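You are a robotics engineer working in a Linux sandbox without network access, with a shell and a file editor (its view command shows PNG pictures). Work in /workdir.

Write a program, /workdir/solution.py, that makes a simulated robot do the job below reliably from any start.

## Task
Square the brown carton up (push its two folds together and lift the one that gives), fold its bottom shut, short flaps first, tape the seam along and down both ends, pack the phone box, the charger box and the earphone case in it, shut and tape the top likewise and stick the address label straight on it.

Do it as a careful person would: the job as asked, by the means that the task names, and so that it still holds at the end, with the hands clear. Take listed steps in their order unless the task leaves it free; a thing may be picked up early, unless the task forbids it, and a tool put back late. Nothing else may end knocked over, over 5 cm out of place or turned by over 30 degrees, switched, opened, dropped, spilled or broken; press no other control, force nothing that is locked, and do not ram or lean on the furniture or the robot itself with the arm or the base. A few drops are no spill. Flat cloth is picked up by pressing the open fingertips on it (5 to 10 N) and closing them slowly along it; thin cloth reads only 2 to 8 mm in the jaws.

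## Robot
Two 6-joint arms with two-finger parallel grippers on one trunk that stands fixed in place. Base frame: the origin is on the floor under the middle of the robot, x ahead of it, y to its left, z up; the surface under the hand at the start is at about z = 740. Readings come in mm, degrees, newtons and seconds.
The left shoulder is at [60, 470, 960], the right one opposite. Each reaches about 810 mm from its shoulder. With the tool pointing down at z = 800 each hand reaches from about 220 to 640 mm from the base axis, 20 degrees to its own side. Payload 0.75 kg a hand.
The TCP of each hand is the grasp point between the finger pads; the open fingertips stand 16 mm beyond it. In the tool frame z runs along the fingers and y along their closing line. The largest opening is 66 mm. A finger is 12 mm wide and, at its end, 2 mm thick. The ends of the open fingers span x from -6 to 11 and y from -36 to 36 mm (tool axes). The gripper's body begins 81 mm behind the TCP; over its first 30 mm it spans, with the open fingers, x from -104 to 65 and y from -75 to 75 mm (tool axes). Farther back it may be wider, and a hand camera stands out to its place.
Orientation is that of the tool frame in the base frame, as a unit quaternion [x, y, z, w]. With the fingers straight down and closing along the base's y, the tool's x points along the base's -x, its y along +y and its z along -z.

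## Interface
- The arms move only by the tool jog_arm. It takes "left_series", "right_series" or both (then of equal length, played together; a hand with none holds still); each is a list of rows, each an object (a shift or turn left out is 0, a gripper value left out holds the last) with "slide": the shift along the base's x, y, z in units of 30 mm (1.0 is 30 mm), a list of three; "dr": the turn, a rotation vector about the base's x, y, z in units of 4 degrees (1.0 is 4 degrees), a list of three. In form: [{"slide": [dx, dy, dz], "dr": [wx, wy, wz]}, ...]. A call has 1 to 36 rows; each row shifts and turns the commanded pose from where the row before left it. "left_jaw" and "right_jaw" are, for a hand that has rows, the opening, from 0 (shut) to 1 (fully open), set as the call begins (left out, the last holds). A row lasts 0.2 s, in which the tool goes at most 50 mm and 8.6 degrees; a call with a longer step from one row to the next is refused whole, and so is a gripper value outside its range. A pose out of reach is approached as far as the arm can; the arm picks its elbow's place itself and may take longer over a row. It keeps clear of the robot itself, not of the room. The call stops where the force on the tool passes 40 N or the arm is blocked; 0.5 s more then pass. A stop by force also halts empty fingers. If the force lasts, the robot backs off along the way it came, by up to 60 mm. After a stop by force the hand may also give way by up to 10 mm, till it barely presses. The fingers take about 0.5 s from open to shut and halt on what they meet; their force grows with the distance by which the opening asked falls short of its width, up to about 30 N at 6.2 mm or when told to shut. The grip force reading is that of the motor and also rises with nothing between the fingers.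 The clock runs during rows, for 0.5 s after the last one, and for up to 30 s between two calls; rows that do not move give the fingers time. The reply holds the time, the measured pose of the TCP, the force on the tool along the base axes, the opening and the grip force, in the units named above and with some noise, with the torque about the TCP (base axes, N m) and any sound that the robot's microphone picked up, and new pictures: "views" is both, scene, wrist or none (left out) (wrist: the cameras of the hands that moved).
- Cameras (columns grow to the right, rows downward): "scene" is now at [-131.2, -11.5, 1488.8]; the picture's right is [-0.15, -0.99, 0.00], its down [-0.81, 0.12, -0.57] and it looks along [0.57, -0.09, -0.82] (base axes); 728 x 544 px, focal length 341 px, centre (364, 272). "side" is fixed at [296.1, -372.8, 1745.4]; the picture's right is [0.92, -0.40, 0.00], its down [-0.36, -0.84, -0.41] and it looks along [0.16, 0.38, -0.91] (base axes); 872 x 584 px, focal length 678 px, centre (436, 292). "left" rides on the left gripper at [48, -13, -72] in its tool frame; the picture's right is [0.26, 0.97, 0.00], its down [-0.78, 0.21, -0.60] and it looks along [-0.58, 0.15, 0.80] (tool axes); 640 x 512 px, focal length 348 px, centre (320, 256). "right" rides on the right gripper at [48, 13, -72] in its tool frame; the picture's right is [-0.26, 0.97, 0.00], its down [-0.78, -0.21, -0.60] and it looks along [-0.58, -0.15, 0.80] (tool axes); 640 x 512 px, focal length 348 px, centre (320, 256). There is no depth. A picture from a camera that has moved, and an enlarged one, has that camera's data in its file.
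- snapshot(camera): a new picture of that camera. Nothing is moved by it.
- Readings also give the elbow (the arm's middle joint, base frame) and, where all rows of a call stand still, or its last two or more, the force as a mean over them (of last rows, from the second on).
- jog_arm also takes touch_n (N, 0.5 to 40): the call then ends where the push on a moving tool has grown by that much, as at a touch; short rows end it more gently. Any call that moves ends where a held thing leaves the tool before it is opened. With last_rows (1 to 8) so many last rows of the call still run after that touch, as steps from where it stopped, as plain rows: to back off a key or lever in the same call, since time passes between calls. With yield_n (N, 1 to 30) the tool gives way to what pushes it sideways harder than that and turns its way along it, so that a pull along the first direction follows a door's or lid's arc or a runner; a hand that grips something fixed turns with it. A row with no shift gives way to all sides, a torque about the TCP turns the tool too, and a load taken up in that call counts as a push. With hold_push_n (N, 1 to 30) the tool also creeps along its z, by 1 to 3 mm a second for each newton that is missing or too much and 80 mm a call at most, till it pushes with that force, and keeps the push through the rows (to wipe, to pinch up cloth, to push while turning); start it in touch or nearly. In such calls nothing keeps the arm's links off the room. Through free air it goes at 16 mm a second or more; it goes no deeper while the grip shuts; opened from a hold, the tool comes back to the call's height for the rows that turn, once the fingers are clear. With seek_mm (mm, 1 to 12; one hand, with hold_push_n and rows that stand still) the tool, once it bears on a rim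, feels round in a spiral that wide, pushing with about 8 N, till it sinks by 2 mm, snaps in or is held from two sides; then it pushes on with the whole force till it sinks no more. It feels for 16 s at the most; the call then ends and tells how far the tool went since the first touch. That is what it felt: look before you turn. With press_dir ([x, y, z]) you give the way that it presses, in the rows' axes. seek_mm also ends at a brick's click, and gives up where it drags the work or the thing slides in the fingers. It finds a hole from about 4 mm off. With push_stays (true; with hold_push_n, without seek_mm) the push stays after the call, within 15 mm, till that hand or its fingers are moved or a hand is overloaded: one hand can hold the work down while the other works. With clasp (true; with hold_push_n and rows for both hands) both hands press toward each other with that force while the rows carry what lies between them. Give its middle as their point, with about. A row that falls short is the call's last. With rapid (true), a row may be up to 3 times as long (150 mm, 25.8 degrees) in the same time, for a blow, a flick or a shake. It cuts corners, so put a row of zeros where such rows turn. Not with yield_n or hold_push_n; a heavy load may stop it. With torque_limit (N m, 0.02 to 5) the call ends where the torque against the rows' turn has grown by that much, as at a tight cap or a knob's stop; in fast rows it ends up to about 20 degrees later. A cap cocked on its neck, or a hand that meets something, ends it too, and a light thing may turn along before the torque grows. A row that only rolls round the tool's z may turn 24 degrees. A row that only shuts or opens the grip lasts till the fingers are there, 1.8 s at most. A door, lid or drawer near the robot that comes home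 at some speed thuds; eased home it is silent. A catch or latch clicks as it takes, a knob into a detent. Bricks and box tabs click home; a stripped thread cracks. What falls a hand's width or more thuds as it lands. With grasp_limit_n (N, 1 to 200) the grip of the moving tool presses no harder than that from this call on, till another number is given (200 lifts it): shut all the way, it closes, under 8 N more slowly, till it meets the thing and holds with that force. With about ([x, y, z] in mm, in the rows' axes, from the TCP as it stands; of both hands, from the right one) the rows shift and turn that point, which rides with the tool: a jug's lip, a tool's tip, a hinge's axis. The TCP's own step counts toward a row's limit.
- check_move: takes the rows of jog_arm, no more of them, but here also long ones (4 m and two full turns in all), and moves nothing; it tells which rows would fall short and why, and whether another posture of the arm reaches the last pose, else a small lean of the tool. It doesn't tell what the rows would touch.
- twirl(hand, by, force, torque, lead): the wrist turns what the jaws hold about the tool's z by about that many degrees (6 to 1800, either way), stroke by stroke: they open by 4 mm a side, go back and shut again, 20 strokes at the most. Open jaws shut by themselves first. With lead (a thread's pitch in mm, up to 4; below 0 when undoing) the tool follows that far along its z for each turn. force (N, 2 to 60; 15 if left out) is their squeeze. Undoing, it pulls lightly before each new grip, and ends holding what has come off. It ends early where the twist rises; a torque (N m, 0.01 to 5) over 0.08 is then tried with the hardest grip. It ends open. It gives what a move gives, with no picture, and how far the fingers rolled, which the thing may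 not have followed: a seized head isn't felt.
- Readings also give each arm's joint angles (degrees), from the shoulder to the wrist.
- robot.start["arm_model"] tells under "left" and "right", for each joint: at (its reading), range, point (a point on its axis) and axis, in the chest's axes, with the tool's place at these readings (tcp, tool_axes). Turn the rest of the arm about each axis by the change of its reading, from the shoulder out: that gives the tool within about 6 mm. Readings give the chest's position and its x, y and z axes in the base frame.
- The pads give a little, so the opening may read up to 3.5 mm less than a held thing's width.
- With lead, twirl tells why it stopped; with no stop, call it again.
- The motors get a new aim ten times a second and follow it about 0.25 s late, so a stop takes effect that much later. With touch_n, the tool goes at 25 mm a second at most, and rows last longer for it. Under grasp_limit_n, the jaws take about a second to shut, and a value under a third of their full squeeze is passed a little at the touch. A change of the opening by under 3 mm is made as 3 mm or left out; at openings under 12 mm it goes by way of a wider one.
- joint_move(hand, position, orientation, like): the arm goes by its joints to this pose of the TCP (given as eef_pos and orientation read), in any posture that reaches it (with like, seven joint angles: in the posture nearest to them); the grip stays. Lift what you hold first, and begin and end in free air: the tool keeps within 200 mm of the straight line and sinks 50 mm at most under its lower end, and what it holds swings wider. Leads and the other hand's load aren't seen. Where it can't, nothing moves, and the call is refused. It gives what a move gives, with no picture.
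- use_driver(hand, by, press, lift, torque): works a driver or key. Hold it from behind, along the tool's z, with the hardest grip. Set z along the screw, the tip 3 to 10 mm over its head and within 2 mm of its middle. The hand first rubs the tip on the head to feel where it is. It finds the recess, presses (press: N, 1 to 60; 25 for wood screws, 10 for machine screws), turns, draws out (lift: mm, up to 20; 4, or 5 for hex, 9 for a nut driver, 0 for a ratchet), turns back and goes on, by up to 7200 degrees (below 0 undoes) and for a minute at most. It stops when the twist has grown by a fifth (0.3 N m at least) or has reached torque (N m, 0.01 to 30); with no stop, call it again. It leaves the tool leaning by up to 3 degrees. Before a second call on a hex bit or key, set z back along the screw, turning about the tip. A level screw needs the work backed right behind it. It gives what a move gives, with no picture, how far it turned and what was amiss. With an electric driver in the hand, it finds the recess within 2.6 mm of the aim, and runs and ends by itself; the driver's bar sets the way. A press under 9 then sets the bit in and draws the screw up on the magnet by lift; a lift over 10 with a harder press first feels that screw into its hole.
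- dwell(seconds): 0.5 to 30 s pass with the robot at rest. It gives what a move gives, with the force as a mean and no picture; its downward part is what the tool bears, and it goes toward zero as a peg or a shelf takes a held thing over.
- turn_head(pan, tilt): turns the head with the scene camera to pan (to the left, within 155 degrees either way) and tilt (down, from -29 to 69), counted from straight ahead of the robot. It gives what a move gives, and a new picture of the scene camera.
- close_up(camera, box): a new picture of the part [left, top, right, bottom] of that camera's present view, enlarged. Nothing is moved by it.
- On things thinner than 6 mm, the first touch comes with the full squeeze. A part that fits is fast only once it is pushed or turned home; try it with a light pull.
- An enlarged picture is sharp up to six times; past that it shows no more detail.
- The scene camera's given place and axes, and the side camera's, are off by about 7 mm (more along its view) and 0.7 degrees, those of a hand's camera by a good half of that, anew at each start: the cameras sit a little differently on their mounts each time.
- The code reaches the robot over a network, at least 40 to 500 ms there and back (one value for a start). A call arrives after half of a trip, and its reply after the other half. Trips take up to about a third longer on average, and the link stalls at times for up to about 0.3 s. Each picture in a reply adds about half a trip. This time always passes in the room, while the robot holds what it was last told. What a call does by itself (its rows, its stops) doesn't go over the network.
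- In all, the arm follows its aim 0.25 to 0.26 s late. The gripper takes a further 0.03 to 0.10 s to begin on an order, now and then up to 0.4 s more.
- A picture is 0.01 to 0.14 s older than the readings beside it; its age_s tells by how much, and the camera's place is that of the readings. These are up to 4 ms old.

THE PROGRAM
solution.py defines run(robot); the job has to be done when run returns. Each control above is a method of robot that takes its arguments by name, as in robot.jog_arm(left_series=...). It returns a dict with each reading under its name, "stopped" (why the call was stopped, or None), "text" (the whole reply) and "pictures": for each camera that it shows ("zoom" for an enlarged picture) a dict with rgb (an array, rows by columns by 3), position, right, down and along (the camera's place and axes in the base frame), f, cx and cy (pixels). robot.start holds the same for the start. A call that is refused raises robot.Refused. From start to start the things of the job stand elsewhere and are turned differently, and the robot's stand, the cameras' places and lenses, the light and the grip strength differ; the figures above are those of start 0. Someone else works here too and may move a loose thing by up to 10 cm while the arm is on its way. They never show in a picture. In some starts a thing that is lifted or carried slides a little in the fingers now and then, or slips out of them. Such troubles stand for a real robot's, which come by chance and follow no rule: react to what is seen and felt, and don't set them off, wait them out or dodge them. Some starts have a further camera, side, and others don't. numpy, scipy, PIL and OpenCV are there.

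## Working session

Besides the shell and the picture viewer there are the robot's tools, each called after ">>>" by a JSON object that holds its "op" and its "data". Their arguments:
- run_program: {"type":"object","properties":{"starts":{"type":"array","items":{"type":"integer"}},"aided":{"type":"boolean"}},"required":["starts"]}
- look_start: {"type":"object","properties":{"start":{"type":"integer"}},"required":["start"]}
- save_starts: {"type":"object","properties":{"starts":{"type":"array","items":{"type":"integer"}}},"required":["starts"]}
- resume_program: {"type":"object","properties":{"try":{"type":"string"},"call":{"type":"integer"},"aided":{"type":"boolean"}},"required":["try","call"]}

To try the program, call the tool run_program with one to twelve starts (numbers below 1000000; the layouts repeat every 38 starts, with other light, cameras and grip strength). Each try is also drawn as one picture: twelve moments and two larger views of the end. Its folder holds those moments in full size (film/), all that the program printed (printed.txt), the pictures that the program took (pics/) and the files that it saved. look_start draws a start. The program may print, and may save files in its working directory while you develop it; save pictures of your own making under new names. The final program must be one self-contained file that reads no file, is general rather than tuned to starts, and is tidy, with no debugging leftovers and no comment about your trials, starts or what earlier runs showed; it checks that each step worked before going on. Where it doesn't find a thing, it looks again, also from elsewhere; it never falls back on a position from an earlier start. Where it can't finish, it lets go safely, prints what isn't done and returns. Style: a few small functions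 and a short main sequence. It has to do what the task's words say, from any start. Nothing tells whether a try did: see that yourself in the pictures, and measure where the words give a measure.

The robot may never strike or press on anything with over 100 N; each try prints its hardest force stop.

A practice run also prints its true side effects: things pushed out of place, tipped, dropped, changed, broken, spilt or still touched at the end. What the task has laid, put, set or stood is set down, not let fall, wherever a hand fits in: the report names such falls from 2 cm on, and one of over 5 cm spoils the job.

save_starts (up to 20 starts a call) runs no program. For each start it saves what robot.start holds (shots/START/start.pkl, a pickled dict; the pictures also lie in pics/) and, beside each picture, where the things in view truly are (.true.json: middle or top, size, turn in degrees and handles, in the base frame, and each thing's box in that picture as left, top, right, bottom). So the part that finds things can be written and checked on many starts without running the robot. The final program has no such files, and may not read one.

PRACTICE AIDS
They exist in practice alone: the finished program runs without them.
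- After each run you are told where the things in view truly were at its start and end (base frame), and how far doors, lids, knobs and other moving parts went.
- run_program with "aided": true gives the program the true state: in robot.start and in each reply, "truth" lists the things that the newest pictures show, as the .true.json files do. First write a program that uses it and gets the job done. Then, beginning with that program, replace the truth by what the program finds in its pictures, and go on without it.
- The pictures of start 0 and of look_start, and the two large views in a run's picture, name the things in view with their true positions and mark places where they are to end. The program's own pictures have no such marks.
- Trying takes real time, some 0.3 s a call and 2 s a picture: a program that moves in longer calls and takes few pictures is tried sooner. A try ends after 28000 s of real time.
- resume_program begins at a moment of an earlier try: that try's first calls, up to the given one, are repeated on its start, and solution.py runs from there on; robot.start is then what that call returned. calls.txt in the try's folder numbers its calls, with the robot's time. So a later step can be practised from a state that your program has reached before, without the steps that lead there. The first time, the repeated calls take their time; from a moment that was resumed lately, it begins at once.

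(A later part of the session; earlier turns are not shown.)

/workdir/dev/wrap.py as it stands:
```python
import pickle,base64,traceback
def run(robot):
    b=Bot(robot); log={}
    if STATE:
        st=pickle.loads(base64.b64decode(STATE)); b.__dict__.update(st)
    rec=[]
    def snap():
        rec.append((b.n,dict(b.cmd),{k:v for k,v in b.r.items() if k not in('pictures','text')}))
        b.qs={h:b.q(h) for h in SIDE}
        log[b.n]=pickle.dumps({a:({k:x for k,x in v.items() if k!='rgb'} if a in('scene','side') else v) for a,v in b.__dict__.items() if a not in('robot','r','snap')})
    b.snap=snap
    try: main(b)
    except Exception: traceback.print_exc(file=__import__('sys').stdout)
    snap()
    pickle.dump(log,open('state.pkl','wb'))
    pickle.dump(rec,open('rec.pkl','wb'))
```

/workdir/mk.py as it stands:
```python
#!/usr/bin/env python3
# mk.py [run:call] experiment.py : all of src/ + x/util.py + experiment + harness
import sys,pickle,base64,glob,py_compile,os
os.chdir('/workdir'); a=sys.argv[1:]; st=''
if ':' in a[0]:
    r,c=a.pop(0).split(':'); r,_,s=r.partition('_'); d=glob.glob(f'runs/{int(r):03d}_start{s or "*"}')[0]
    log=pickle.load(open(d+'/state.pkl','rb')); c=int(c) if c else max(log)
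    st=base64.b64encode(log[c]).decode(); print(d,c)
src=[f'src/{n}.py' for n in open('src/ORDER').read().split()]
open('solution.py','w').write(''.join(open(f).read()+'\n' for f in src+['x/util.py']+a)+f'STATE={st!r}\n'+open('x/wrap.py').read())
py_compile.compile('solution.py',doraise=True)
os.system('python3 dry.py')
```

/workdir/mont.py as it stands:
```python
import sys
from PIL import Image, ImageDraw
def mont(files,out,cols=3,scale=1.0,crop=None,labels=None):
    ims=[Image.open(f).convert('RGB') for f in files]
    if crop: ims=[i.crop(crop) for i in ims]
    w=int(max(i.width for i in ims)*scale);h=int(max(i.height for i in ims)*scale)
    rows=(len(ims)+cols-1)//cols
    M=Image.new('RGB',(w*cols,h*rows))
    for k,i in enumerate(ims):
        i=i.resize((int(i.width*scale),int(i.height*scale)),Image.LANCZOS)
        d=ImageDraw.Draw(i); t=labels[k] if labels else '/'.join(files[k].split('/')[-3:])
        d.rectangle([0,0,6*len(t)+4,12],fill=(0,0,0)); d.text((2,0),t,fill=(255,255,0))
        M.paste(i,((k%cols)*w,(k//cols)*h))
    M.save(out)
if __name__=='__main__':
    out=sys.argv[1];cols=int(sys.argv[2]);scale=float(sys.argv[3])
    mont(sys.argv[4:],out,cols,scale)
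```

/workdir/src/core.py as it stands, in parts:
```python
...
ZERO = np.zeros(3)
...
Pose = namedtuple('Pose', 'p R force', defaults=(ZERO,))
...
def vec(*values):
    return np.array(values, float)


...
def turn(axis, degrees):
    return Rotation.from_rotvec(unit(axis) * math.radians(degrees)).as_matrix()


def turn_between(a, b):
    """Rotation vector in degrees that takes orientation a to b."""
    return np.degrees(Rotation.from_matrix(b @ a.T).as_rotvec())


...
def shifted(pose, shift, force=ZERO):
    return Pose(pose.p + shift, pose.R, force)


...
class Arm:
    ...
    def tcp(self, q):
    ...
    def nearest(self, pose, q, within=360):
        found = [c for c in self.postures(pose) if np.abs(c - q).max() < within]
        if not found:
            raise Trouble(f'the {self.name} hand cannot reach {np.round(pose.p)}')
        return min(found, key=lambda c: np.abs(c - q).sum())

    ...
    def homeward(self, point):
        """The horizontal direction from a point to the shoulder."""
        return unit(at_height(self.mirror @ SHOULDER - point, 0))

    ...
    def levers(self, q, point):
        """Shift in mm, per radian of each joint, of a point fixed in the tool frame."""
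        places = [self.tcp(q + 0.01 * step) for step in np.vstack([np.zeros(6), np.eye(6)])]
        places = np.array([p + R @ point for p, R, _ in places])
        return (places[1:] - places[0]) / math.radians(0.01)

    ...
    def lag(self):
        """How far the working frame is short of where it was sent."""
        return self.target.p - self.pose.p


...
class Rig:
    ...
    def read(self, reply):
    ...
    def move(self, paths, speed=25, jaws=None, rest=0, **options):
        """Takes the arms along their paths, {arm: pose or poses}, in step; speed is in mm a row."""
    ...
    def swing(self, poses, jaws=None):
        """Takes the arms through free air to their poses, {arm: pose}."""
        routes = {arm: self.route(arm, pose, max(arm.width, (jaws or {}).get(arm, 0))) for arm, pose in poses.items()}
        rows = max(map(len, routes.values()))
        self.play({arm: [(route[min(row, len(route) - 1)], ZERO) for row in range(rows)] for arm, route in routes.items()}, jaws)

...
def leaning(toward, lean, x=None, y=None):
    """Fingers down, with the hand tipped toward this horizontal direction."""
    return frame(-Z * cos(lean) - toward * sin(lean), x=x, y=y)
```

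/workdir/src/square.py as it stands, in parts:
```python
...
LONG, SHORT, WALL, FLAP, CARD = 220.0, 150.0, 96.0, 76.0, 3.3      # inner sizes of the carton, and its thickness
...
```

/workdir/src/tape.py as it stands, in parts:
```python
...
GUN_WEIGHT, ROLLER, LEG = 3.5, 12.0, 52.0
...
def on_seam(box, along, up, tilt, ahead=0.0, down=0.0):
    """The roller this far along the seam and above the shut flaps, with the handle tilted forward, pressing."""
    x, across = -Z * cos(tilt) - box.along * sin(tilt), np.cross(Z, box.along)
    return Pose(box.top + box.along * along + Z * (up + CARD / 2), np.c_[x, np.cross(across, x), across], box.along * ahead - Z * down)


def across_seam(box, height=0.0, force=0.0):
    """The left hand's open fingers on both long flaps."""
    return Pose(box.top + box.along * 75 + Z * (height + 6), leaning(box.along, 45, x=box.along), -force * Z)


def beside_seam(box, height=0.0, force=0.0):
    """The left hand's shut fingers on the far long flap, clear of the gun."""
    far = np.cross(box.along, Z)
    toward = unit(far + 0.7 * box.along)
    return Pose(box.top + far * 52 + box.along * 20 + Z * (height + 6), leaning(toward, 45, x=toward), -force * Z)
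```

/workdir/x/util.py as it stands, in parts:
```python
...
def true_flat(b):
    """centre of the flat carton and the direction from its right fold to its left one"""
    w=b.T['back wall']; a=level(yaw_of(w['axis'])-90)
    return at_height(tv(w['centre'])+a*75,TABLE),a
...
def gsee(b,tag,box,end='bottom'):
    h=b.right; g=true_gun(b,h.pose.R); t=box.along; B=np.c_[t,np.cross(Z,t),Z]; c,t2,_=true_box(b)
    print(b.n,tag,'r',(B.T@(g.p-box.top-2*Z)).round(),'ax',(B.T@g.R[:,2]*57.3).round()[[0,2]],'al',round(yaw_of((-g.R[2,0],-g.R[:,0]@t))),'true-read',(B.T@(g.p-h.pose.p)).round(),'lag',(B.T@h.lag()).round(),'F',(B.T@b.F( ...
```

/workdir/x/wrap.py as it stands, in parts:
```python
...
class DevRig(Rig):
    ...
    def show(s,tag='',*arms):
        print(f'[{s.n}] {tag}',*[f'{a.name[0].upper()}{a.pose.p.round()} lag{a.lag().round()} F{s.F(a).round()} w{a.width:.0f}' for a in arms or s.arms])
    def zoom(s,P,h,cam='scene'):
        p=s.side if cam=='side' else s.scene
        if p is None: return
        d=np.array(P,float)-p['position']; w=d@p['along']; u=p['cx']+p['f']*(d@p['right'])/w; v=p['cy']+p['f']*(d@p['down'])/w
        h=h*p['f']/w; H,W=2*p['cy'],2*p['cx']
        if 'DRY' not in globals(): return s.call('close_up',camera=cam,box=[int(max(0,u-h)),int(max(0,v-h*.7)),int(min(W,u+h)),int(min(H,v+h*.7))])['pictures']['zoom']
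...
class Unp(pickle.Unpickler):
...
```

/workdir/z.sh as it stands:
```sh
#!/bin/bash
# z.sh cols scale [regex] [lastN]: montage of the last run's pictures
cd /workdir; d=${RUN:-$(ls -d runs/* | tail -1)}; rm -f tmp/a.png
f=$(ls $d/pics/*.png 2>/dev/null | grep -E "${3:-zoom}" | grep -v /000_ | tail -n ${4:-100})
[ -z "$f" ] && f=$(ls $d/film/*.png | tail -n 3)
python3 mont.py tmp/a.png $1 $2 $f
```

>>> {"op": "resume_program", "data": {"try": "083_start25", "call": 123, "aided": true}}

```text
start 25: the program ran to its end; ended at 383 s after 30 calls; force stops 0; side effects: post carton back bottom is still touched; post carton front bottom is still touched; post gun is still touched; picture: runs/084_start25/film.png
truly, at the start (base frame, mm): brown carton middle [430.0, -145.0, 742.0], turned -90.0 degrees; phone box middle [320.0, 80.0, 757.0], turned -88.0 degrees; brown carton inside top [388.0, -145.0, 818.0], turned -90.0 degrees; charger box middle [396.0, 152.0, 757.0], turned 4.0 degrees; earphone case middle [604.0, -40.0, 752.0], turned -114.0 degrees; address label middle [585.0, 80.0, 815.0], turned -90.0 degrees; brown carton back wall middle [430.0, -295.0, 751.0], turned to 178.0 degrees (shut 90.0, open 0.0); brown carton back top flap middle [516.0, -295.0, 751.0], turned to 0.0 degrees (shut 90.0, open 0.0); brown carton back bottom flap middle [344.0, -295.0, 751.0], turned to 0.0 degrees (shut 90.0, open 0.0); brown carton front top flap middle [516.0, -145.0, 742.0], turned to 0.0 degrees (shut 90.0, open 0.0); brown carton left wall middle [430.0, -110.0, 748.0], turned to 2.0 degrees (shut 90.0, open 0.0); brown carton left top flap middle [512.0, -110.0, 748.0], turned to 0.0 degrees (shut 90.0, open 0.0); brown carton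 front bottom flap middle [344.0, -145.0, 742.0], turned to 0.0 degrees (shut 90.0, open 0.0); brown carton left bottom flap middle [348.0, -110.0, 748.0], turned to 0.0 degrees (shut 90.0, open 0.0); blue tape gun middle [464.0, -543.0, 769.0], turned 5.0 degrees; yellow test lead middle [325.0, 336.0, 743.0]
truly, at the end (base frame, mm): brown carton middle [426.0, -61.0, 864.0], turned 134.0 degrees; phone box middle [314.0, 147.0, 757.0], turned -88.0 degrees; brown carton inside top [371.0, -115.0, 906.0], turned 134.0 degrees; charger box middle [396.0, 152.0, 757.0], turned 4.0 degrees; earphone case middle [604.0, -40.0, 752.0], turned -114.0 degrees; address label middle [585.0, 80.0, 815.0], turned -90.0 degrees; brown carton right bottom flap middle [316.0, -61.0, 905.0], turned to 95.2 degrees (shut 90.0, open 0.0); brown carton right wall middle [291.0, -32.0, 864.0], turned to 87.6 degrees (shut 90.0, open 0.0); blue tape gun middle [557.0, -300.0, 962.0], turned 133.0 degrees; brown carton back bottom flap middle [339.0, -137.0, 912.0], turned to 90.5 degrees (shut 90.0, open 0.0); brown carton front bottom flap middle [399.0, -88.0, 912.0], turned to 90.4 degrees (shut 90.0, open 0.0); brown carton back wall middle [312.0, -164.0, 864.0], turned to 92.4 degrees (shut 90.0, open 0.0); brown carton right top flap middle [291.0, -32.0, 781.0], turned to -0.0 degrees (shut 90.0, open 0.0); brown carton left bottom flap middle [421.0, -165.0, 907.0], turned to 91.6 degrees (shut 90.0, open 0.0); brown carton back top flap middle [313.0, -163.0, 778.0], turned to 2.8 degrees (shut 90.0, open 0.0); brown carton front top flap middle [426.0, -61.0, 778.0], turned to -0.8 degrees (shut 90.0, open 0.0)
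truly, parts that move: brown carton back wall turns from 90 (shut) to 0 (open) degrees: 178 at the start, 91 to 178 on the way, 92.4 at the end; brown carton back top flap turns from 90 (shut) to 0 (open) degrees: 0 at the start, -0.2 to 2.8 on the way, 2.8 at the end; brown carton back bottom flap turns from 90 (shut) to 0 (open) degrees: 0 at the start, -5.8 to 90.5 on the way, 90.5 at the end; brown carton front top flap turns from 90 (shut) to 0 (open) degrees: 0 at the start, -0.8 to 2.5 on the way, -0.8 at the end; brown carton left wall turns from 90 (shut) to 0 (open) degrees: 2 at the start, 2 to 89 on the way, 87.5 at the end; brown carton left top flap turns from 90 (shut) to 0 (open) degrees: 0 at the start, 0 to 0 on the way, 0 at the end; brown carton front bottom flap turns from 90 (shut) to 0 (open) degrees: 0 at the start, -0.8 to 90.4 on the way, 90.4 at the end; brown carton left bottom flap turns from 90 (shut) to 0 (open) degrees: 0 at the start, 0 to 91.6 on the way, 91.6 at the end
130 down LRFB [90, 95, 87, 90] th 87.4 [ 371. -111.] 134 90 l lag[-1. -1. -3.] F15 r lag[ 4. -0. -3.] F3
131 hold LRFB [91, 95, 89, 90] th 87.4 [ 370. -111.] 134 90 l lag[-1. -2. -2.] F37 r lag[ 4. -0. -3.] F2
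[141] lift R[ 607. -575.  837.] lag[ 1. -5.  3.] F[  2.   0. -10.] w22
calib [ -9.2 -13.3  11.1] [ 0.  -3.8 -3.3]
[142] lift R[ 603. -567.  972.] lag[2. 0. 4.] F[  3.  -1. -10.] w22
calib [-2.3  0.8 -0.3] [-0.9  0.  -0.3]
143 swing r [-179.    3.   38.] ax [ 0. -0.] al -32 true-read [5. 2. 5.] lag [-6. -1. -4.] F [ 8.  7. -6.] box [1. 4.] 0 [90, 90] 
calib [ 0.6  6.9 -2.8] [0.1 0.5 0.9]
147 front r [-160.    3.  -54.] ax [-1.  0.] al -30 true-read [0. 1. 0.] lag [ 1. -2.  2.] F [-5. -6. -9.] box [1. 4.] 0 [90, 90] 
calib [ 0.4  0.4 -0.9] [-1.   0.2 -0.4]
151 front r [-152.   -3.  -51.] ax [1. 0.] al -30 true-read [-0. -1. -0.] lag [ 2.  2. -2.] F [-5. -5. -8.] box [1. 4.] 0 [90, 90]
```

```bash
cd /workdir; ./z.sh 2 0.9 'zoom|scene' 2
```

```text
(no output)
```

View /workdir/tmp/a.png

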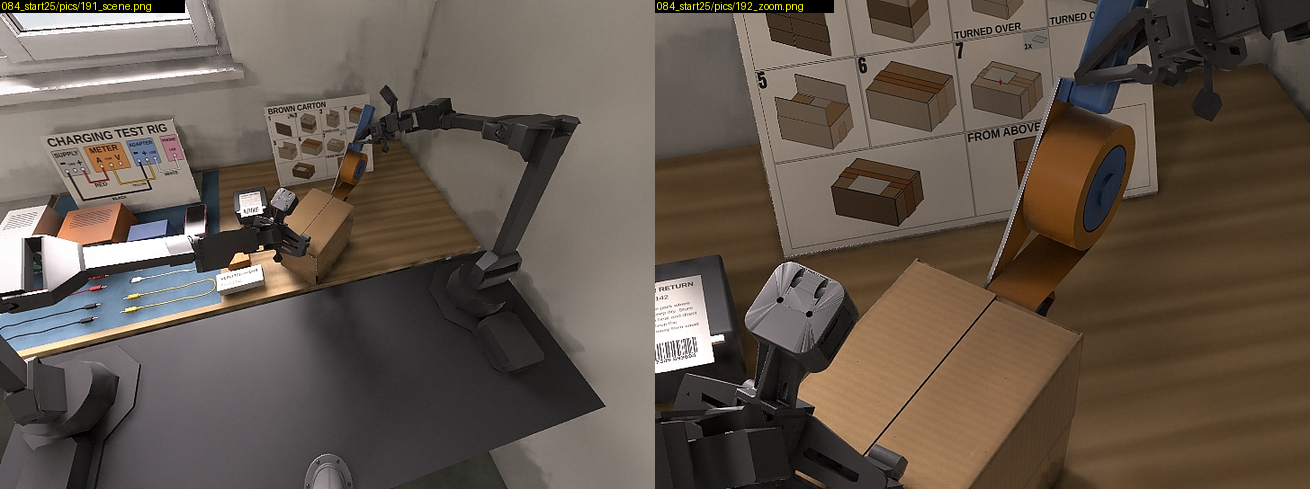

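```bash
cd /workdir; cat > x/t2.py <<'E'
END='bottom'
def main(b):
    L,R=b.arms; box=b.dev['box']; E=LONG/2+CARD+ROLLER
    def go(*pts,speed=10):
        b.move({R:[on_seam(box,*a) for a in pts]},speed=speed); gsee(b,pts[-1],box)
    b.move({L:across_seam(box,0,15)})
    go((-E,-LEG,-30),(-E,-LEG,-30,7))
    go((-E,-25,-30,7))
    go((-E,-8,-28,7))
    go((-E,3,-25,2),(-E+6,ROLLER+2,-22,0),(-E+18,ROLLER,-20,0,2))
    go((-E+22,ROLLER,-18,0,8))
    go((-50,ROLLER,0,1,8))
    go((5,ROLLER,15,1,8))
    b.show('L',L)
    b.move({L:[across_seam(box,0),across_seam(box,40)]})
    b.move({L:beside_seam(box,40)},jaws={L:0})
    b.move({L:[beside_seam(box,0,3),beside_seam(box,0,17)]},speed=12); b.show('L',L)
    go((60,ROLLER,38,1,8))
    go((E-20,ROLLER,52,1,8))
    go((E-8,ROLLER,55,1,2),(E+2,0,58),(E+2,-10,60))
    go((E,-14,60,-7))
    go((E,-35,60,-7))
    go((E,-LEG,60,-7))
    for al in (50,44,38,32): go((E,-LEG,al,-7))
    b.zoom(box.top+box.along*100,200)
E
./mk.py 84:151 x/t2.py
```

```text
dry left: [ 46.  21.  62. -41.  24. -76.] .. [70. 40. 93. 45. 59. 55.] right: [  2.  -9.  68. -79.  26. -61.] .. [ 98.  40. 106.  72.  81.  63.]
runs/084_start25 151
```

>>> {"op": "resume_program", "data": {"try": "084_start25", "call": 151, "aided": true}}

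```text
start 25: the program ran to its end; ended at 404 s after 11 calls; force stops 1, the hardest at 40 N; side effects: post carton front bottom is still touched; post gun is still touched; picture: runs/085_start25/film.png
truly, at the start (base frame, mm): brown carton middle [430.0, -145.0, 742.0], turned -90.0 degrees; phone box middle [320.0, 80.0, 757.0], turned -88.0 degrees; brown carton inside top [388.0, -145.0, 818.0], turned -90.0 degrees; charger box middle [396.0, 152.0, 757.0], turned 4.0 degrees; earphone case middle [604.0, -40.0, 752.0], turned -114.0 degrees; address label middle [585.0, 80.0, 815.0], turned -90.0 degrees; brown carton back wall middle [430.0, -295.0, 751.0], turned to 178.0 degrees (shut 90.0, open 0.0); brown carton back top flap middle [516.0, -295.0, 751.0], turned to 0.0 degrees (shut 90.0, open 0.0); brown carton back bottom flap middle [344.0, -295.0, 751.0], turned to 0.0 degrees (shut 90.0, open 0.0); brown carton front top flap middle [516.0, -145.0, 742.0], turned to 0.0 degrees (shut 90.0, open 0.0); brown carton left wall middle [430.0, -110.0, 748.0], turned to 2.0 degrees (shut 90.0, open 0.0); brown carton left top flap middle [512.0, -110.0, 748.0], turned to 0.0 degrees (shut 90.0, open 0.0); brown carton front bottom flap middle [344.0, -145.0, 742.0], turned to 0.0 degrees (shut 90.0, open 0.0); brown carton left bottom flap middle [348.0, -110.0, 748.0], turned to 0.0 degrees (shut 90.0, open 0.0); blue tape gun middle [464.0, -543.0, 769.0], turned 5.0 degrees; yellow test lead middle [325.0, 336.0, 743.0]
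truly, at the end (base frame, mm): brown carton middle [429.0, -63.0, 864.0], turned 134.0 degrees; phone box middle [314.0, 147.0, 757.0], turned -88.0 degrees; brown carton inside top [374.0, -116.0, 906.0], turned 134.0 degrees; charger box middle [396.0, 152.0, 757.0], turned 4.0 degrees; earphone case middle [604.0, -40.0, 752.0], turned -114.0 degrees; address label middle [585.0, 80.0, 815.0], turned -90.0 degrees; brown carton front bottom flap middle [402.0, -89.0, 913.0], turned to 88.5 degrees (shut 90.0, open 0.0); brown carton right bottom flap middle [319.0, -61.0, 904.0], turned to 96.2 degrees (shut 90.0, open 0.0); blue tape gun middle [390.0, -133.0, 1074.0], turned -57.0 degrees; brown carton back bottom flap middle [341.0, -138.0, 912.0], turned to 90.5 degrees (shut 90.0, open 0.0); brown carton right wall middle [294.0, -33.0, 864.0], turned to 87.4 degrees (shut 90.0, open 0.0); brown carton left bottom flap middle [424.0, -166.0, 907.0], turned to 91.4 degrees (shut 90.0, open 0.0); brown carton back wall middle [314.0, -164.0, 864.0], turned to 92.6 degrees (shut 90.0, open 0.0); brown carton front top flap middle [429.0, -63.0, 778.0], turned to -0.2 degrees (shut 90.0, open 0.0); brown carton right top flap middle [294.0, -33.0, 782.0], turned to -0.0 degrees (shut 90.0, open 0.0); brown carton back top flap middle [315.0, -163.0, 778.0], turned to 1.9 degrees (shut 90.0, open 0.0)
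truly, parts that move: brown carton back wall turns from 90 (shut) to 0 (open) degrees: 178 at the start, 92.3 to 178 on the way, 92.6 at the end; brown carton back top flap turns from 90 (shut) to 0 (open) degrees: 0 at the start, 0 to 2.8 on the way, 1.9 at the end; brown carton back bottom flap turns from 90 (shut) to 0 (open) degrees: 0 at the start, 0 to 90.5 on the way, 90.5 at the end; brown carton front top flap turns from 90 (shut) to 0 (open) degrees: 0 at the start, -0.8 to 2.1 on the way, -0.2 at the end; brown carton left wall turns from 90 (shut) to 0 (open) degrees: 2 at the start, 2 to 2 on the way, 2 at the end; brown carton left top flap turns from 90 (shut) to 0 (open) degrees: 0 at the start, 0 to 0 on the way, 0 at the end; brown carton front bottom flap turns from 90 (shut) to 0 (open) degrees: 0 at the start, 0 to 90.4 on the way, 88.5 at the end; brown carton left bottom flap turns from 90 (shut) to 0 (open) degrees: 0 at the start, 0 to 92.1 on the way, 91.4 at the end
153 (-125.3, -52.0, -30, 7) r [-126.    0.  -52.] ax [1. 0.] al -29 true-read [-4.  0. -4.] lag [-3.  0. -5.] F [-13.  -7.  -6.] box [1. 4.] 0 [90, 90] 
154 (-125.3, -25, -30, 7) r [-126.   -3.  -31.] ax [3. 1.] al -28 true-read [-7. -4. -7.] lag [-7. -1. -1.] F [ -8.  -2. -11.] box [1. 4.] 0 [90, 90] rip
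155 (-125.3, -8, -28, 7) r [-127.   -3.  -15.] ax [3. 1.] al -26 true-read [-9. -5. -9.] lag [-7. -2. -2.] F [ -9.  -3. -10.] box [1. 4.] 0 [90, 90] rip
156 (-107.3, 12.0, -20, 0, 2) r [-124.   -1.    2.] ax [ 2. -0.] al -16 true-read [-8. -3. -7.] lag [ 9. -2.  3.] F [ -7. -10.  -3.] box [1. 4.] 0 [90, 90] 
157 (-103.3, 12.0, -18, 0, 8) r [-127.    9.  -18.] ax [0. 2.] al -12 true-read [-8. -4. -6.] lag [ 16. -13.  24.] F [ -8. -11.  -4.] box [1. 4.] 0 [90, 90] 
158 (-50, 12.0, 0, 1, 8) r [-125.   13.  -12.] ax [-1.  3.] al 14 true-read [-28.   1.  -5.] lag [ 47. -11.  19.] F [ -9. -12.  -2.] box [1. 4.] 0 [90, 90] 
159 (5, 12.0, 15, 1, 8) r [-56.  20.  12.] ax [-3.  7.] al 30 true-read [-52.  17.   7.] lag [10. -3.  7.] F [-2.  5.  2.] box [1. 4.] 0 [90, 90] 
[159] L L[319. -56. 919.] lag[ 1. -0. -1.] F[-1.  1. 33.] w66
STOP 162 stopped in row 9 (left hand): the force on the tool passed its limit at 40 N (the readings are from after the 
Traceback (most recent call last):
  File "solution.py", line 834, in main
    b.move({L:[beside_seam(box,0,3),beside_seam(box,0,17)]},speed=12); b.show('L',L)
    ~~~~~~^^^^^^^^^^^^^^^^^^^^^^^^^^^^^^^^^^^^^^^^^^^^^^^^^^^^^^^^^^^
  File "solution.py", line 277, in move
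    self.play({arm: track[1:] + track[-1:] * rest for arm, track in tracks.items()}, jaws, **options)
    ~~~~~~~~~^^^^^^^^^^^^^^^^^^^^^^^^^^^^^^^^^^^^^^^^^^^^^^^^^^^^^^^^^^^^^^^^^^^^^^^^^^^^^^^^^^^^^^^^
  File "solution.py", line 867, in play
    Rig.play(s,*a,**k); s.snap()
    ~~~~~~~~^^^^^^^^^^
  File "solution.py", line 321, in play
    raise Trouble(reply['stopped'] or 'an arm was in its own way or the other one\'s')
<run_path>.Trouble: stopped in row 9 (left hand): the force on the tool passed its limit at 40 N (the readings are from after the stop); the commanded pose is now the measured one
[162] end L[394. -58. 925.] lag[0. 0. 0.] F[-5.  4.  0.] w0 R[ 376. -115.  920.] lag[0. 0. 0.] F[ 1. -0.  0.] w25
```

```bash
cd /workdir; cat x/load.py; cat > tmp/k.py <<'E'
import sys; sys.path.insert(0,'/workdir'); exec(open('/workdir/x/load.py').read())
E
grep -n "def \|^[A-Z]" x/load.py
```

```text
import sys,pickle,io,glob,types,numpy as np
G={'__name__':'sol'}
exec(''.join(open(f'/workdir/src/{n}.py').read()+'\n' for n in open('/workdir/src/ORDER').read().split())+open('/workdir/x/util.py').read()+'STATE=""\n'+open('/workdir/x/wrap.py').read(),G)
globals().update({k:v for k,v in G.items() if k!='__name__'})
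def rec(run,s="*"): return Unp(open(glob.glob(f"/workdir/runs/{run:03d}_start{s}")[0]+"/rec.pkl","rb")).load()
2:G={'__name__':'sol'}
5:def rec(run,s="*"): return Unp(open(glob.glob(f"/workdir/runs/{run:03d}_start{s}")[0]+"/rec.pkl","rb")).load()
```

```bash
cd /workdir; cat >> x/load.py <<'E'
sys.modules['<run_path>']=types.ModuleType('<run_path>')
def states(run,s="*"):
    log=pickle.load(open(glob.glob(f"/workdir/runs/{run:03d}_start{s}")[0]+"/state.pkl","rb"))
    return {n:Unp(io.BytesIO(v)).load() for n,v in log.items()}
def jac(a,q):
    t0=a.tcp(q); J=[]
    for i in range(6):
        t=a.tcp(q+0.01*np.eye(6)[i]); J.append(np.r_[(t.p-t0.p)/1000,np.radians(turn_between(t0.R,t.R))]/np.radians(0.01))
    return np.array(J)
E
cat > tmp/k.py <<'E'
exec(open('/workdir/x/load.py').read())
np.set_printoptions(precision=2,suppress=True,linewidth=200)
for run,ns,h in((84,(127,128,129,130,131),'left'),(85,(152,159,160,161),'left'),(85,(152,153,154,156,157,159),'right')):
    S=states(run)
    for n in ns:
        if n not in S: continue
        s=S[n]; a=s[h]; w=a.work; a.work=Pose(ZERO,np.eye(3)); qa=a.nearest(a.aim,a.joints); a.work=w
        W=np.r_[s['r'][h+'_wrist_force'],s['r'][h+'_wrist_torque']]; tau=-jac(a,a.joints)@W
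        print(n,'ff',a.force,'F',W[:3],'q',a.joints.round(),'aim-q',qa-a.joints,'goal-q',a.goal-a.joints,'tau',tau)
E
python3 tmp/k.py
```

```text
127 ff [0. 0. 0.] F [  4.6 -11.4  -0.6] q [ 70.  19.  88. -31.  33.  44.] aim-q [ 0.04 -2.35  0.78 -0.44 -0.08  0.76] goal-q [-0.15  0.39 -0.14  0.01  0.3   0.05] tau [-0.42 -0.79  2.54  0.13  1.68 -0.07]
128 ff [0. 0. 0.] F [-2.   8.5 -1.5] q [ 70.  19.  88. -31.  34.  44.] aim-q [-0.03 -0.55 -0.3   0.07 -0.28  0.11] goal-q [-0.15  0.29  0.26  0.51 -0.2  -0.65] tau [ 1.   -0.36 -2.41 -0.21 -1.29 -0.06]
129 ff [0. 0. 0.] F [-0.6 -0.5  2.9] q [ 70.  20.  89. -31.  33.  44.] aim-q [-0.28 -0.36  0.14  0.48 -0.19 -0.38] goal-q [-0.25  0.19 -0.64  0.31  0.3  -0.15] tau [-0.31  1.48  1.1   0.12  0.18  0.01]
130 ff [ 0.  0. -4.] F [-1.9  5.6 14.1] q [ 70.  24.  94. -41.  25.  55.] aim-q [ 0.02  0.94  0.9  -0.05  0.27  0.71] goal-q [ 0.05  0.59 -0.48 -0.36  0.55  0.61] tau [0.21 8.11 4.17 0.57 0.64 0.03]
131 ff [  0.   0. -18.] F [-1.2  1.  36.7] q [ 70.  24.  94. -40.  25.  56.] aim-q [ 0.02  3.98  2.86  0.4   1.25 -0.09] goal-q [ 0.05  0.49 -0.48 -0.76  0.85 -0.19] tau [-0.73 21.13 14.37  1.41  3.47 -0.12]
152 ff [  0.   0. -15.] F [-2.2  3.4 32.7] q [ 70.  24.  94. -40.  25.  57.] aim-q [ 0.02  3.2   2.34  0.52  1.3  -1.39] goal-q [ 0.05  0.39 -0.58 -0.46  1.05 -1.49] tau [-0.22 18.75 12.02  1.    2.49 -0.37]
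159 ff [  0.   0. -15.] F [-1.2  0.6 32.8] q [ 70.  24.  94. -41.  24.  57.] aim-q [ 0.22  3.2   2.24  0.62  1.5  -1.39] goal-q [ 0.25  0.39 -0.68 -0.36  1.25 -1.49] tau [-0.35 18.99 12.99  1.06  2.95 -0.42]
160 ff [0. 0. 0.] F [ 0.1 -1.5 -6.2] q [ 70.  21.  90. -33.  31.  46.] aim-q [ 0.12 -2.08 -0.37 -0.43  0.01  0.44] goal-q [ 0.15  0.27 -0.09 -0.6   0.28  0.68] tau [-0.46 -3.38 -2.   -0.25 -0.14  0.07]
161 ff [0. 0. 0.] F [-9.1  9.4 -1. ] q [ 46.  38.  62.  43.  58. -71.] aim-q [ 0.12 -0.8  -0.25  0.41 -0.02 -0.07] goal-q [ 0.16 -0.1   0.04 -0.07  0.22  0.16] tau [-1.45 -0.38 -2.78  0.5  -2.27  0.07]
152 ff [0. 0. 0.] F [ 7.6  1.2 -7.8] q [  2.  16.  97.  70.  52. -61.] aim-q [ 0.03 -2.21 -1.17  0.41  0.47  0.93] goal-q [-0.    0.14  0.09 -0.27  0.25  0.19] tau [ 0.72 -4.32 -1.14  0.73  1.49  0.11]
153 ff [-4.86  5.04  0.  ] F [14.1 -3.9 -5.6] q [  4.  14. 102.  72.  50. -61.] aim-q [ 2.44 -1.77 -0.47  0.9   1.03  5.14] goal-q [ 0.2   0.37 -0.35 -0.56 -0.25 -0.8 ] tau [ 4.46 -2.99  1.56  0.9   3.44  0.81]
154 ff [-4.86  5.04  0.  ] F [  6.8  -4.  -10.7] q [  4.  12.  99.  68.  52. -55.] aim-q [ 2.14 -2.27 -1.16  0.4   1.29  5.48] goal-q [-0.1  -0.08 -0.4  -0.44 -0.42 -0.65] tau [ 3.46 -5.07 -1.95  1.92  2.46  0.74]
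156 ff [ 0.  0. -2.] F [12.2  1.7 -2.6] q [ 11.   2.  99.  55.  44. -47.] aim-q [ 0.55 -1.91 -0.7  -0.37  0.11  0.99] goal-q [ 0.52  0.01 -0.11  0.32  0.13  1.27] tau [ 1.67 -2.98  0.87  0.02  1.7  -0.03]
157 ff [ 0.  0. -8.] F [13.4  2.  -4.1] q [ 13.   2. 101.  52.  42. -48.] aim-q [ 0.51 -2.03 -0.59 -0.34 -0.27  0.88] goal-q [ 0.48 -1.14 -0.78  1.59 -0.31  3.89] tau [ 1.88 -3.73  0.58  0.11  1.76 -0.08]
159 ff [-0.69  0.72 -8.  ] F [-1.8 -5.2  1.8] q [ 62.  -6. 105. -47.  36.  40.] aim-q [ 0.45  0.32 -1.06  0.64  0.69  2.41] goal-q [ 0.1  -0.41 -0.75  1.03  0.09  1.08] tau [ 0.76  1.5  -0.21  0.45 -0.74  0.35]
```

```bash
cd /workdir; cat > tmp/k.py <<'E'
exec(open('/workdir/x/load.py').read())
import cv2,os
img=np.full((2*300,6*300,3),255,np.uint8)
for d in sorted(glob.glob('/workdir/runs/0[78]*')):
    run,s=os.path.basename(d).split('_start')
    try: S=states(int(run),s)
    except Exception as e: continue
    for n,st in S.items():
        if st['r'].get('stopped'): continue
        for r,h in enumerate(('left','right')):
            a=st[h]; w=a.work; a.work=Pose(ZERO,np.eye(3))
            try: qa=a.nearest(a.aim,a.joints,10)
            except Exception: continue
            if abs(a.joints[4])<25: continue
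            sag=a.levers(a.joints,vec(0,0,-140))[:,2]*5.5/vec(1.5,2.6,2.9,.9,1.8,.17)/1000
            W=np.r_[st['r'][h+'_wrist_force'],st['r'][h+'_wrist_torque']]; tau=-jac(a,a.joints)@W; dq=qa-a.joints-sag
            for j in range(6):
                K=[1.5,2.6,2.9,.9,1.8,.17][j]; R=[6,6,4,4,3,8][j]
                cv2.circle(img,(int(j*300+150+dq[j]/R*150),int(r*300+150-tau[j]/K/R*75)),1,{'25':(0,0,0),'19':(0,0,255)}.get(s,(255,0,0)),-1)
for r in range(2):
    for j in range(6):
        cv2.rectangle(img,(j*300,r*300),(j*300+300,r*300+300),(180,180,180)); cv2.line(img,(j*300,r*300+225),(j*300+300,r*300+75),(0,200,0)); cv2.line(img,(j*300,r*300+300),(j*300+300,r*300),(200,200,0))
cv2.imwrite('tmp/a.png',img)
E
python3 tmp/k.py
```

```text
(no output)
```

View /workdir/tmp/a.png

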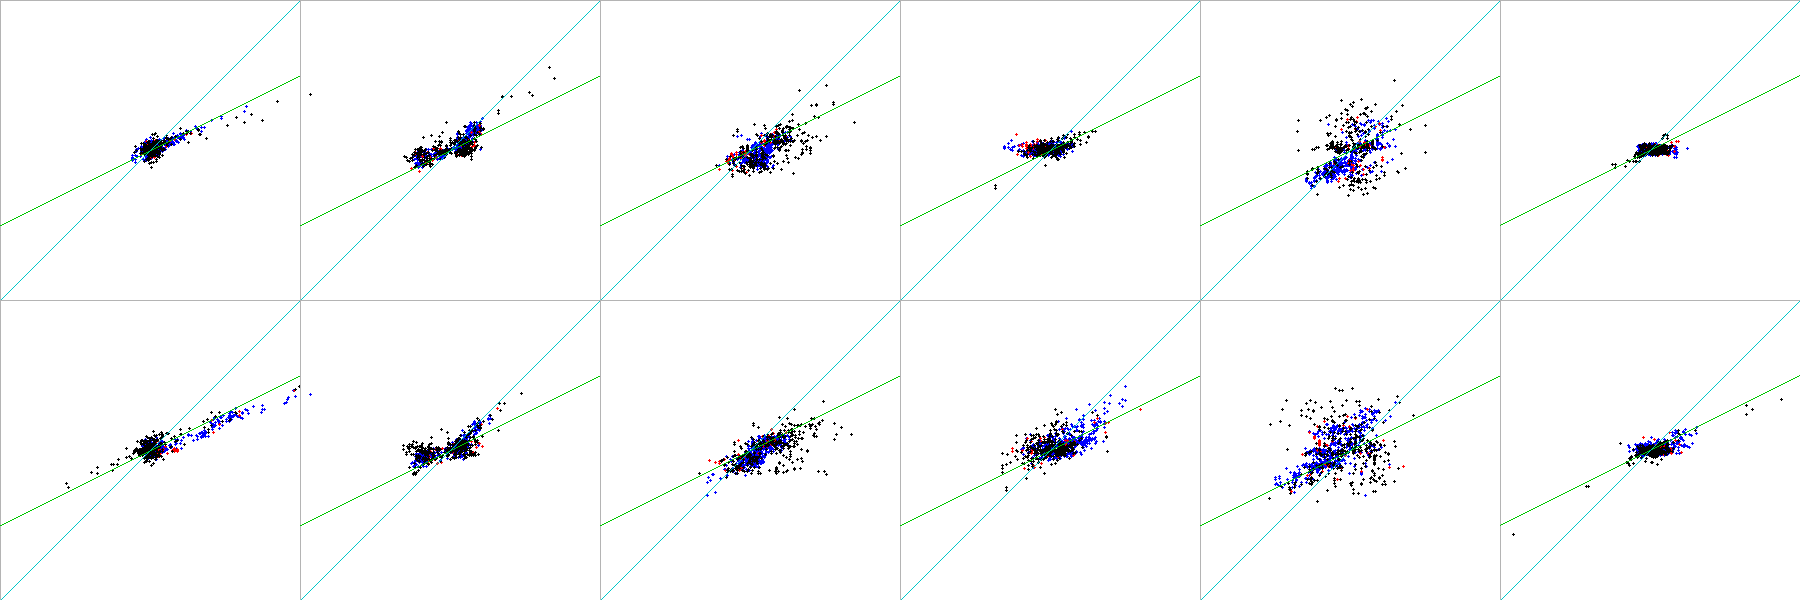

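```bash
cd /workdir; cat > x/k1.py <<'E'
END='bottom'
def main(b):
    c,a=true_flat(b); P={}
    for arm in b.arms:
        p=c+a*arm.side*120+vec(-30,0,8); h=arm.homeward(p); d=turn(Z,35*arm.side)@h; P[arm]=Pose(p,leaning(d,35,x=d))
    b.swing({k:shifted(v,60*Z) for k,v in P.items()},jaws={b.left:0,b.right:0})
    b.move(P,speed=12)
    for f in [(0,0,-k) for k in (3,6,9,12,14)]+[(0,4,-13),(0,8,-13),(0,0,-13),(0,-4,-13),(0,-8,-13),(0,0,-13),(3,0,-13),(6,0,-13),(0,0,-13),(-3,0,-13),(-6,0,-13),(0,0,-13),(0,0,-9),(0,0,-6),(0,0,-3),(0,0,0)]:
        b.move({k:shifted(v,ZERO,vec(*f)*vec(1,k.side,1)) for k,v in P.items()},rest=3)
    b.move({k:shifted(v,60*Z) for k,v in P.items()})
E
./mk.py x/k1.py
```

```text
dry left: [ 53.  20.  52. -34.  44.  52.] .. [66. 62. 76. -3. 83. 63.] right: [  27.   11.   85. -101.   26.   32.] .. [ 36.  24. 138.  -5.  77. 147.]
```

>>> {"op": "run_program", "data": {"starts": [25], "aided": true}}

```text
start 25: the program ran to its end; ended at 22 s after 11 calls; force stops 1, the hardest at 41 N; side effects: post carton back is still touched; post carton left is still touched; picture: runs/086_start25/film.png
truly, at the start (base frame, mm): brown carton middle [430.0, -145.0, 742.0], turned -90.0 degrees; phone box middle [320.0, 80.0, 757.0], turned -88.0 degrees; brown carton inside top [388.0, -145.0, 818.0], turned -90.0 degrees; charger box middle [396.0, 152.0, 757.0], turned 4.0 degrees; earphone case middle [604.0, -40.0, 752.0], turned -114.0 degrees; address label middle [585.0, 80.0, 815.0], turned -90.0 degrees; brown carton back wall middle [430.0, -295.0, 751.0], turned to 178.0 degrees (shut 90.0, open 0.0); brown carton back top flap middle [516.0, -295.0, 751.0], turned to 0.0 degrees (shut 90.0, open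 0.0); brown carton back bottom flap middle [344.0, -295.0, 751.0], turned to 0.0 degrees (shut 90.0, open 0.0); brown carton front top flap middle [516.0, -145.0, 742.0], turned to 0.0 degrees (shut 90.0, open 0.0); brown carton left wall middle [430.0, -110.0, 748.0], turned to 2.0 degrees (shut 90.0, open 0.0); brown carton left top flap middle [512.0, -110.0, 748.0], turned to 0.0 degrees (shut 90.0, open 0.0); brown carton front bottom flap middle [344.0, -145.0, 742.0], turned to 0.0 degrees (shut 90.0, open 0.0); brown carton left bottom flap middle [348.0, -110.0, 748.0], turned to 0.0 degrees (shut 90.0, open 0.0); blue tape gun middle [464.0, -543.0, 769.0], turned 5.0 degrees; yellow test lead middle [325.0, 336.0, 743.0]
truly, at the end (base frame, mm): brown carton middle [432.0, -146.0, 742.0], turned -88.0 degrees; phone box middle [320.0, 80.0, 757.0], turned -88.0 degrees; brown carton inside top [390.0, -148.0, 818.0], turned -88.0 degrees; charger box middle [396.0, 152.0, 757.0], turned 4.0 degrees; earphone case middle [604.0, -40.0, 752.0], turned -114.0 degrees; address label middle [585.0, 80.0, 815.0], turned -90.0 degrees; brown carton left wall middle [430.0, -111.0, 748.0], turned to 2.0 degrees (shut 90.0, open 0.0); brown carton left bottom flap middle [348.0, -114.0, 748.0], turned to 0.0 degrees (shut 90.0, open 0.0); brown carton back wall middle [437.0, -296.0, 751.0], turned to 178.0 degrees (shut 90.0, open 0.0); brown carton front bottom flap middle [345.0, -149.0, 742.0], turned to 0.0 degrees (shut 90.0, open 0.0); brown carton back bottom flap middle [351.0, -299.0, 751.0], turned to 0.0 degrees (shut 90.0, open 0.0); brown carton left top flap middle [513.0, -108.0, 748.0], turned to 0.0 degrees (shut 90.0, open 0.0); brown carton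 back top flap middle [523.0, -293.0, 751.0], turned to 0.0 degrees (shut 90.0, open 0.0); brown carton front top flap middle [518.0, -143.0, 742.0], turned to 0.0 degrees (shut 90.0, open 0.0); blue tape gun middle [464.0, -543.0, 769.0], turned 5.0 degrees; label feeder middle [611.0, 80.0, 777.0], turned -90.0 degrees
truly, parts that move: brown carton back wall turns from 90 (shut) to 0 (open) degrees: 178 at the start, 178 to 178 on the way, 178 at the end; brown carton back top flap turns from 90 (shut) to 0 (open) degrees: 0 at the start, 0 to 0 on the way, 0 at the end; brown carton back bottom flap turns from 90 (shut) to 0 (open) degrees: 0 at the start, 0 to 0 on the way, 0 at the end; brown carton front top flap turns from 90 (shut) to 0 (open) degrees: 0 at the start, 0 to 0 on the way, 0 at the end; brown carton left wall turns from 90 (shut) to 0 (open) degrees: 2 at the start, 2 to 2 on the way, 2 at the end; brown carton left top flap turns from 90 (shut) to 0 (open) degrees: 0 at the start, 0 to 0 on the way, 0 at the end; brown carton front bottom flap turns from 90 (shut) to 0 (open) degrees: 0 at the start, 0 to 0 on the way, 0 at the end; brown carton left bottom flap turns from 90 (shut) to 0 (open) degrees: 0 at the start, 0 to 0 on the way, 0 at the end
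STOP 11 stopped in row 3 (right hand): the force on the tool passed its limit at 41 N (the readings are from after the
Traceback (most recent call last):
  File "solution.py", line 826, in main
    b.move({k:shifted(v,ZERO,vec(*f)*vec(1,k.side,1)) for k,v in P.items()},rest=3)
    ~~~~~~^^^^^^^^^^^^^^^^^^^^^^^^^^^^^^^^^^^^^^^^^^^^^^^^^^^^^^^^^^^^^^^^^^^^^^^^^
  File "solution.py", line 277, in move
    self.play({arm: track[1:] + track[-1:] * rest for arm, track in tracks.items()}, jaws, **options)
    ~~~~~~~~~^^^^^^^^^^^^^^^^^^^^^^^^^^^^^^^^^^^^^^^^^^^^^^^^^^^^^^^^^^^^^^^^^^^^^^^^^^^^^^^^^^^^^^^^
  File "solution.py", line 852, in play
    Rig.play(s,*a,**k); s.snap()
    ~~~~~~~~^^^^^^^^^^
  File "solution.py", line 321, in play
    raise Trouble(reply['stopped'] or 'an arm was in its own way or the other one\'s')
<run_path>.Trouble: stopped in row 3 (right hand): the force on the tool passed its limit at 41 N (the readings are from after the stop); the commanded pose is now the measured one
[11] end L[ 401. -106.  754.] lag[0. 0. 0.] F[-3.  9.  2.] w0 R[ 410. -337.  756.] lag[0. 0. 0.] F[-1. -0.  2.] w0
```

```bash
cd /workdir; cat > tmp/k.py <<'E'
exec(open('/workdir/x/load.py').read())
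np.set_printoptions(precision=2,suppress=True,linewidth=200)
S=states(int(sys.argv[1]),sys.argv[2] if len(sys.argv)>2 else '*')
for h in('left','right'):
    for n,s in S.items():
        a=s[h]; w=a.work; a.work=Pose(ZERO,np.eye(3)); qa=a.nearest(a.aim,a.joints); a.work=w
        W=np.r_[s['r'][h+'_wrist_force'],s['r'][h+'_wrist_torque']]; tau=-jac(a,a.joints)@W
        print(n,a.force.round(),'F',W[:3].round(),'aim-q',(qa-a.joints)[:5],'tau',tau[:5].round(1),'lag',a.lag().round())
    print(a.joints)
E
python3 tmp/k.py 86
```

```text
1 [0. 0. 0.] F [-6. 12.  1.] aim-q [-0.01 -0.43 -1.47 -0.    0.56] tau [ 0.7 -1.2 -3.1 -0.4 -2.4] lag [ 1.  2. -1.]
2 [0. 0. 0.] F [-7. 16. 11.] aim-q [-0.11  0.27 -1.04  0.56 -0.13] tau [ 1.5  4.  -0.9  0.2 -2.7] lag [ -1.   5. -12.]
3 [ 0.  0. -3.] F [-1.  1. 14.] aim-q [-0.01  0.83 -0.76  0.81  0.47] tau [0.1 8.6 4.4 0.9 0.2] lag [-2.  5. -9.]
4 [ 0.  0. -6.] F [-2.  1. 18.] aim-q [-0.01  1.39 -0.28  1.27  0.66] tau [-0.6 10.9  5.6  1.   0.5] lag [-2.  5. -8.]
5 [ 0.  0. -9.] F [-3.  7. 21.] aim-q [-0.11  1.95  0.2   1.52  0.76] tau [ 0.8 12.2  5.4  1.3 -0.3] lag [-1.  5. -6.]
6 [  0.   0. -12.] F [-4.  6. 28.] aim-q [-0.11  2.51  0.78  1.37  0.76] tau [-0.  16.8  7.9  1.6  0.2] lag [-0.  5. -5.]
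7 [  0.   0. -14.] F [-7. 15. 31.] aim-q [-0.11  2.92  1.23  1.54  0.62] tau [ 1.2 16.9  6.5  1.7 -1.1] lag [-0.  5. -5.]
8 [  0.   4. -13.] F [-7. 14. 30.] aim-q [-1.02  2.76  1.98  1.18  0.55] tau [ 0.2 17.1  6.8  1.7 -0.7] lag [-1.  5. -5.]
9 [  0.   8. -13.] F [-8.  7. 32.] aim-q [-1.93  3.06  2.36  1.19  1.01] tau [-2.2 19.3  9.1  1.6  0.6] lag [-1.  5. -5.]
10 [  0.   0. -13.] F [ 0. -3. 29.] aim-q [-0.21  2.36  1.6   1.76  0.19] tau [-0.7 19.5 11.2  2.   1.8] lag [-1.  6. -4.]
[ 66.7  62.3  51.2 -34.9  43.6  62.6]
1 [0. 0. 0.] F [ 6.  5. -5.] aim-q [-0.53 -1.5   0.15 -0.2  -0.48] tau [-0.8 -0.6  2.1  0.3  0.8] lag [ 1. -3.  1.]
2 [0. 0. 0.] F [-11.  -6.  20.] aim-q [-0.33  0.24 -0.17 -0.62 -0.35] tau [ 0.6  4.5 -2.1 -0.5 -1.5] lag [-4. -3. -4.]
3 [ 0.  0. -3.] F [-8. -4. 22.] aim-q [-0.23  0.54  0.01  0.58 -0.83] tau [ 0.2  5.8 -0.1 -0.2 -1.7] lag [-6. -3. -5.]
4 [ 0.  0. -6.] F [-7. -5. 27.] aim-q [-0.23  0.95  0.29  0.49 -1.2 ] tau [ 0.6  7.5  0.6  0.2 -2.5] lag [-7. -3. -5.]
5 [ 0.  0. -9.] F [-8. -6. 32.] aim-q [-0.33  1.35  0.57  0.39 -1.67] tau [ 0.8  9.3  1.   0.3 -3.2] lag [-7. -3. -6.]
6 [  0.   0. -12.] F [-4. -4. 32.] aim-q [-0.23  1.76  0.85  0.59 -1.95] tau [ 0.8 10.2  3.2  0.7 -3.6] lag [-9. -2. -7.]
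7 [  0.   0. -14.] F [-5. -4. 35.] aim-q [-0.13  2.03  1.07  0.75 -1.96] tau [ 0.7 11.1  3.3  0.6 -3.9] lag [-9. -3. -7.]
8 [  0.  -4. -13.] F [-1.  0. 36.] aim-q [-1.04  2.09  1.29  1.42 -1.57] tau [-0.3 12.6  6.   1.  -3.4] lag [-9. -3. -7.]
9 [  0.  -8. -13.] F [-3.  2. 35.] aim-q [-1.94  2.28  1.66  1.63 -1.24] tau [-1.4 12.1  5.6  1.2 -2.9] lag [-9. -3. -7.]
10 [  0.   0. -13.] F [-5. -4. 35.] aim-q [-0.03  1.89  0.81  1.52 -1.91] tau [ 0.9 11.2  3.3  0.4 -3.8] lag [-9. -2. -7.]
[  36.2   23.9  136.8 -102.8   28.2  148.3]
```

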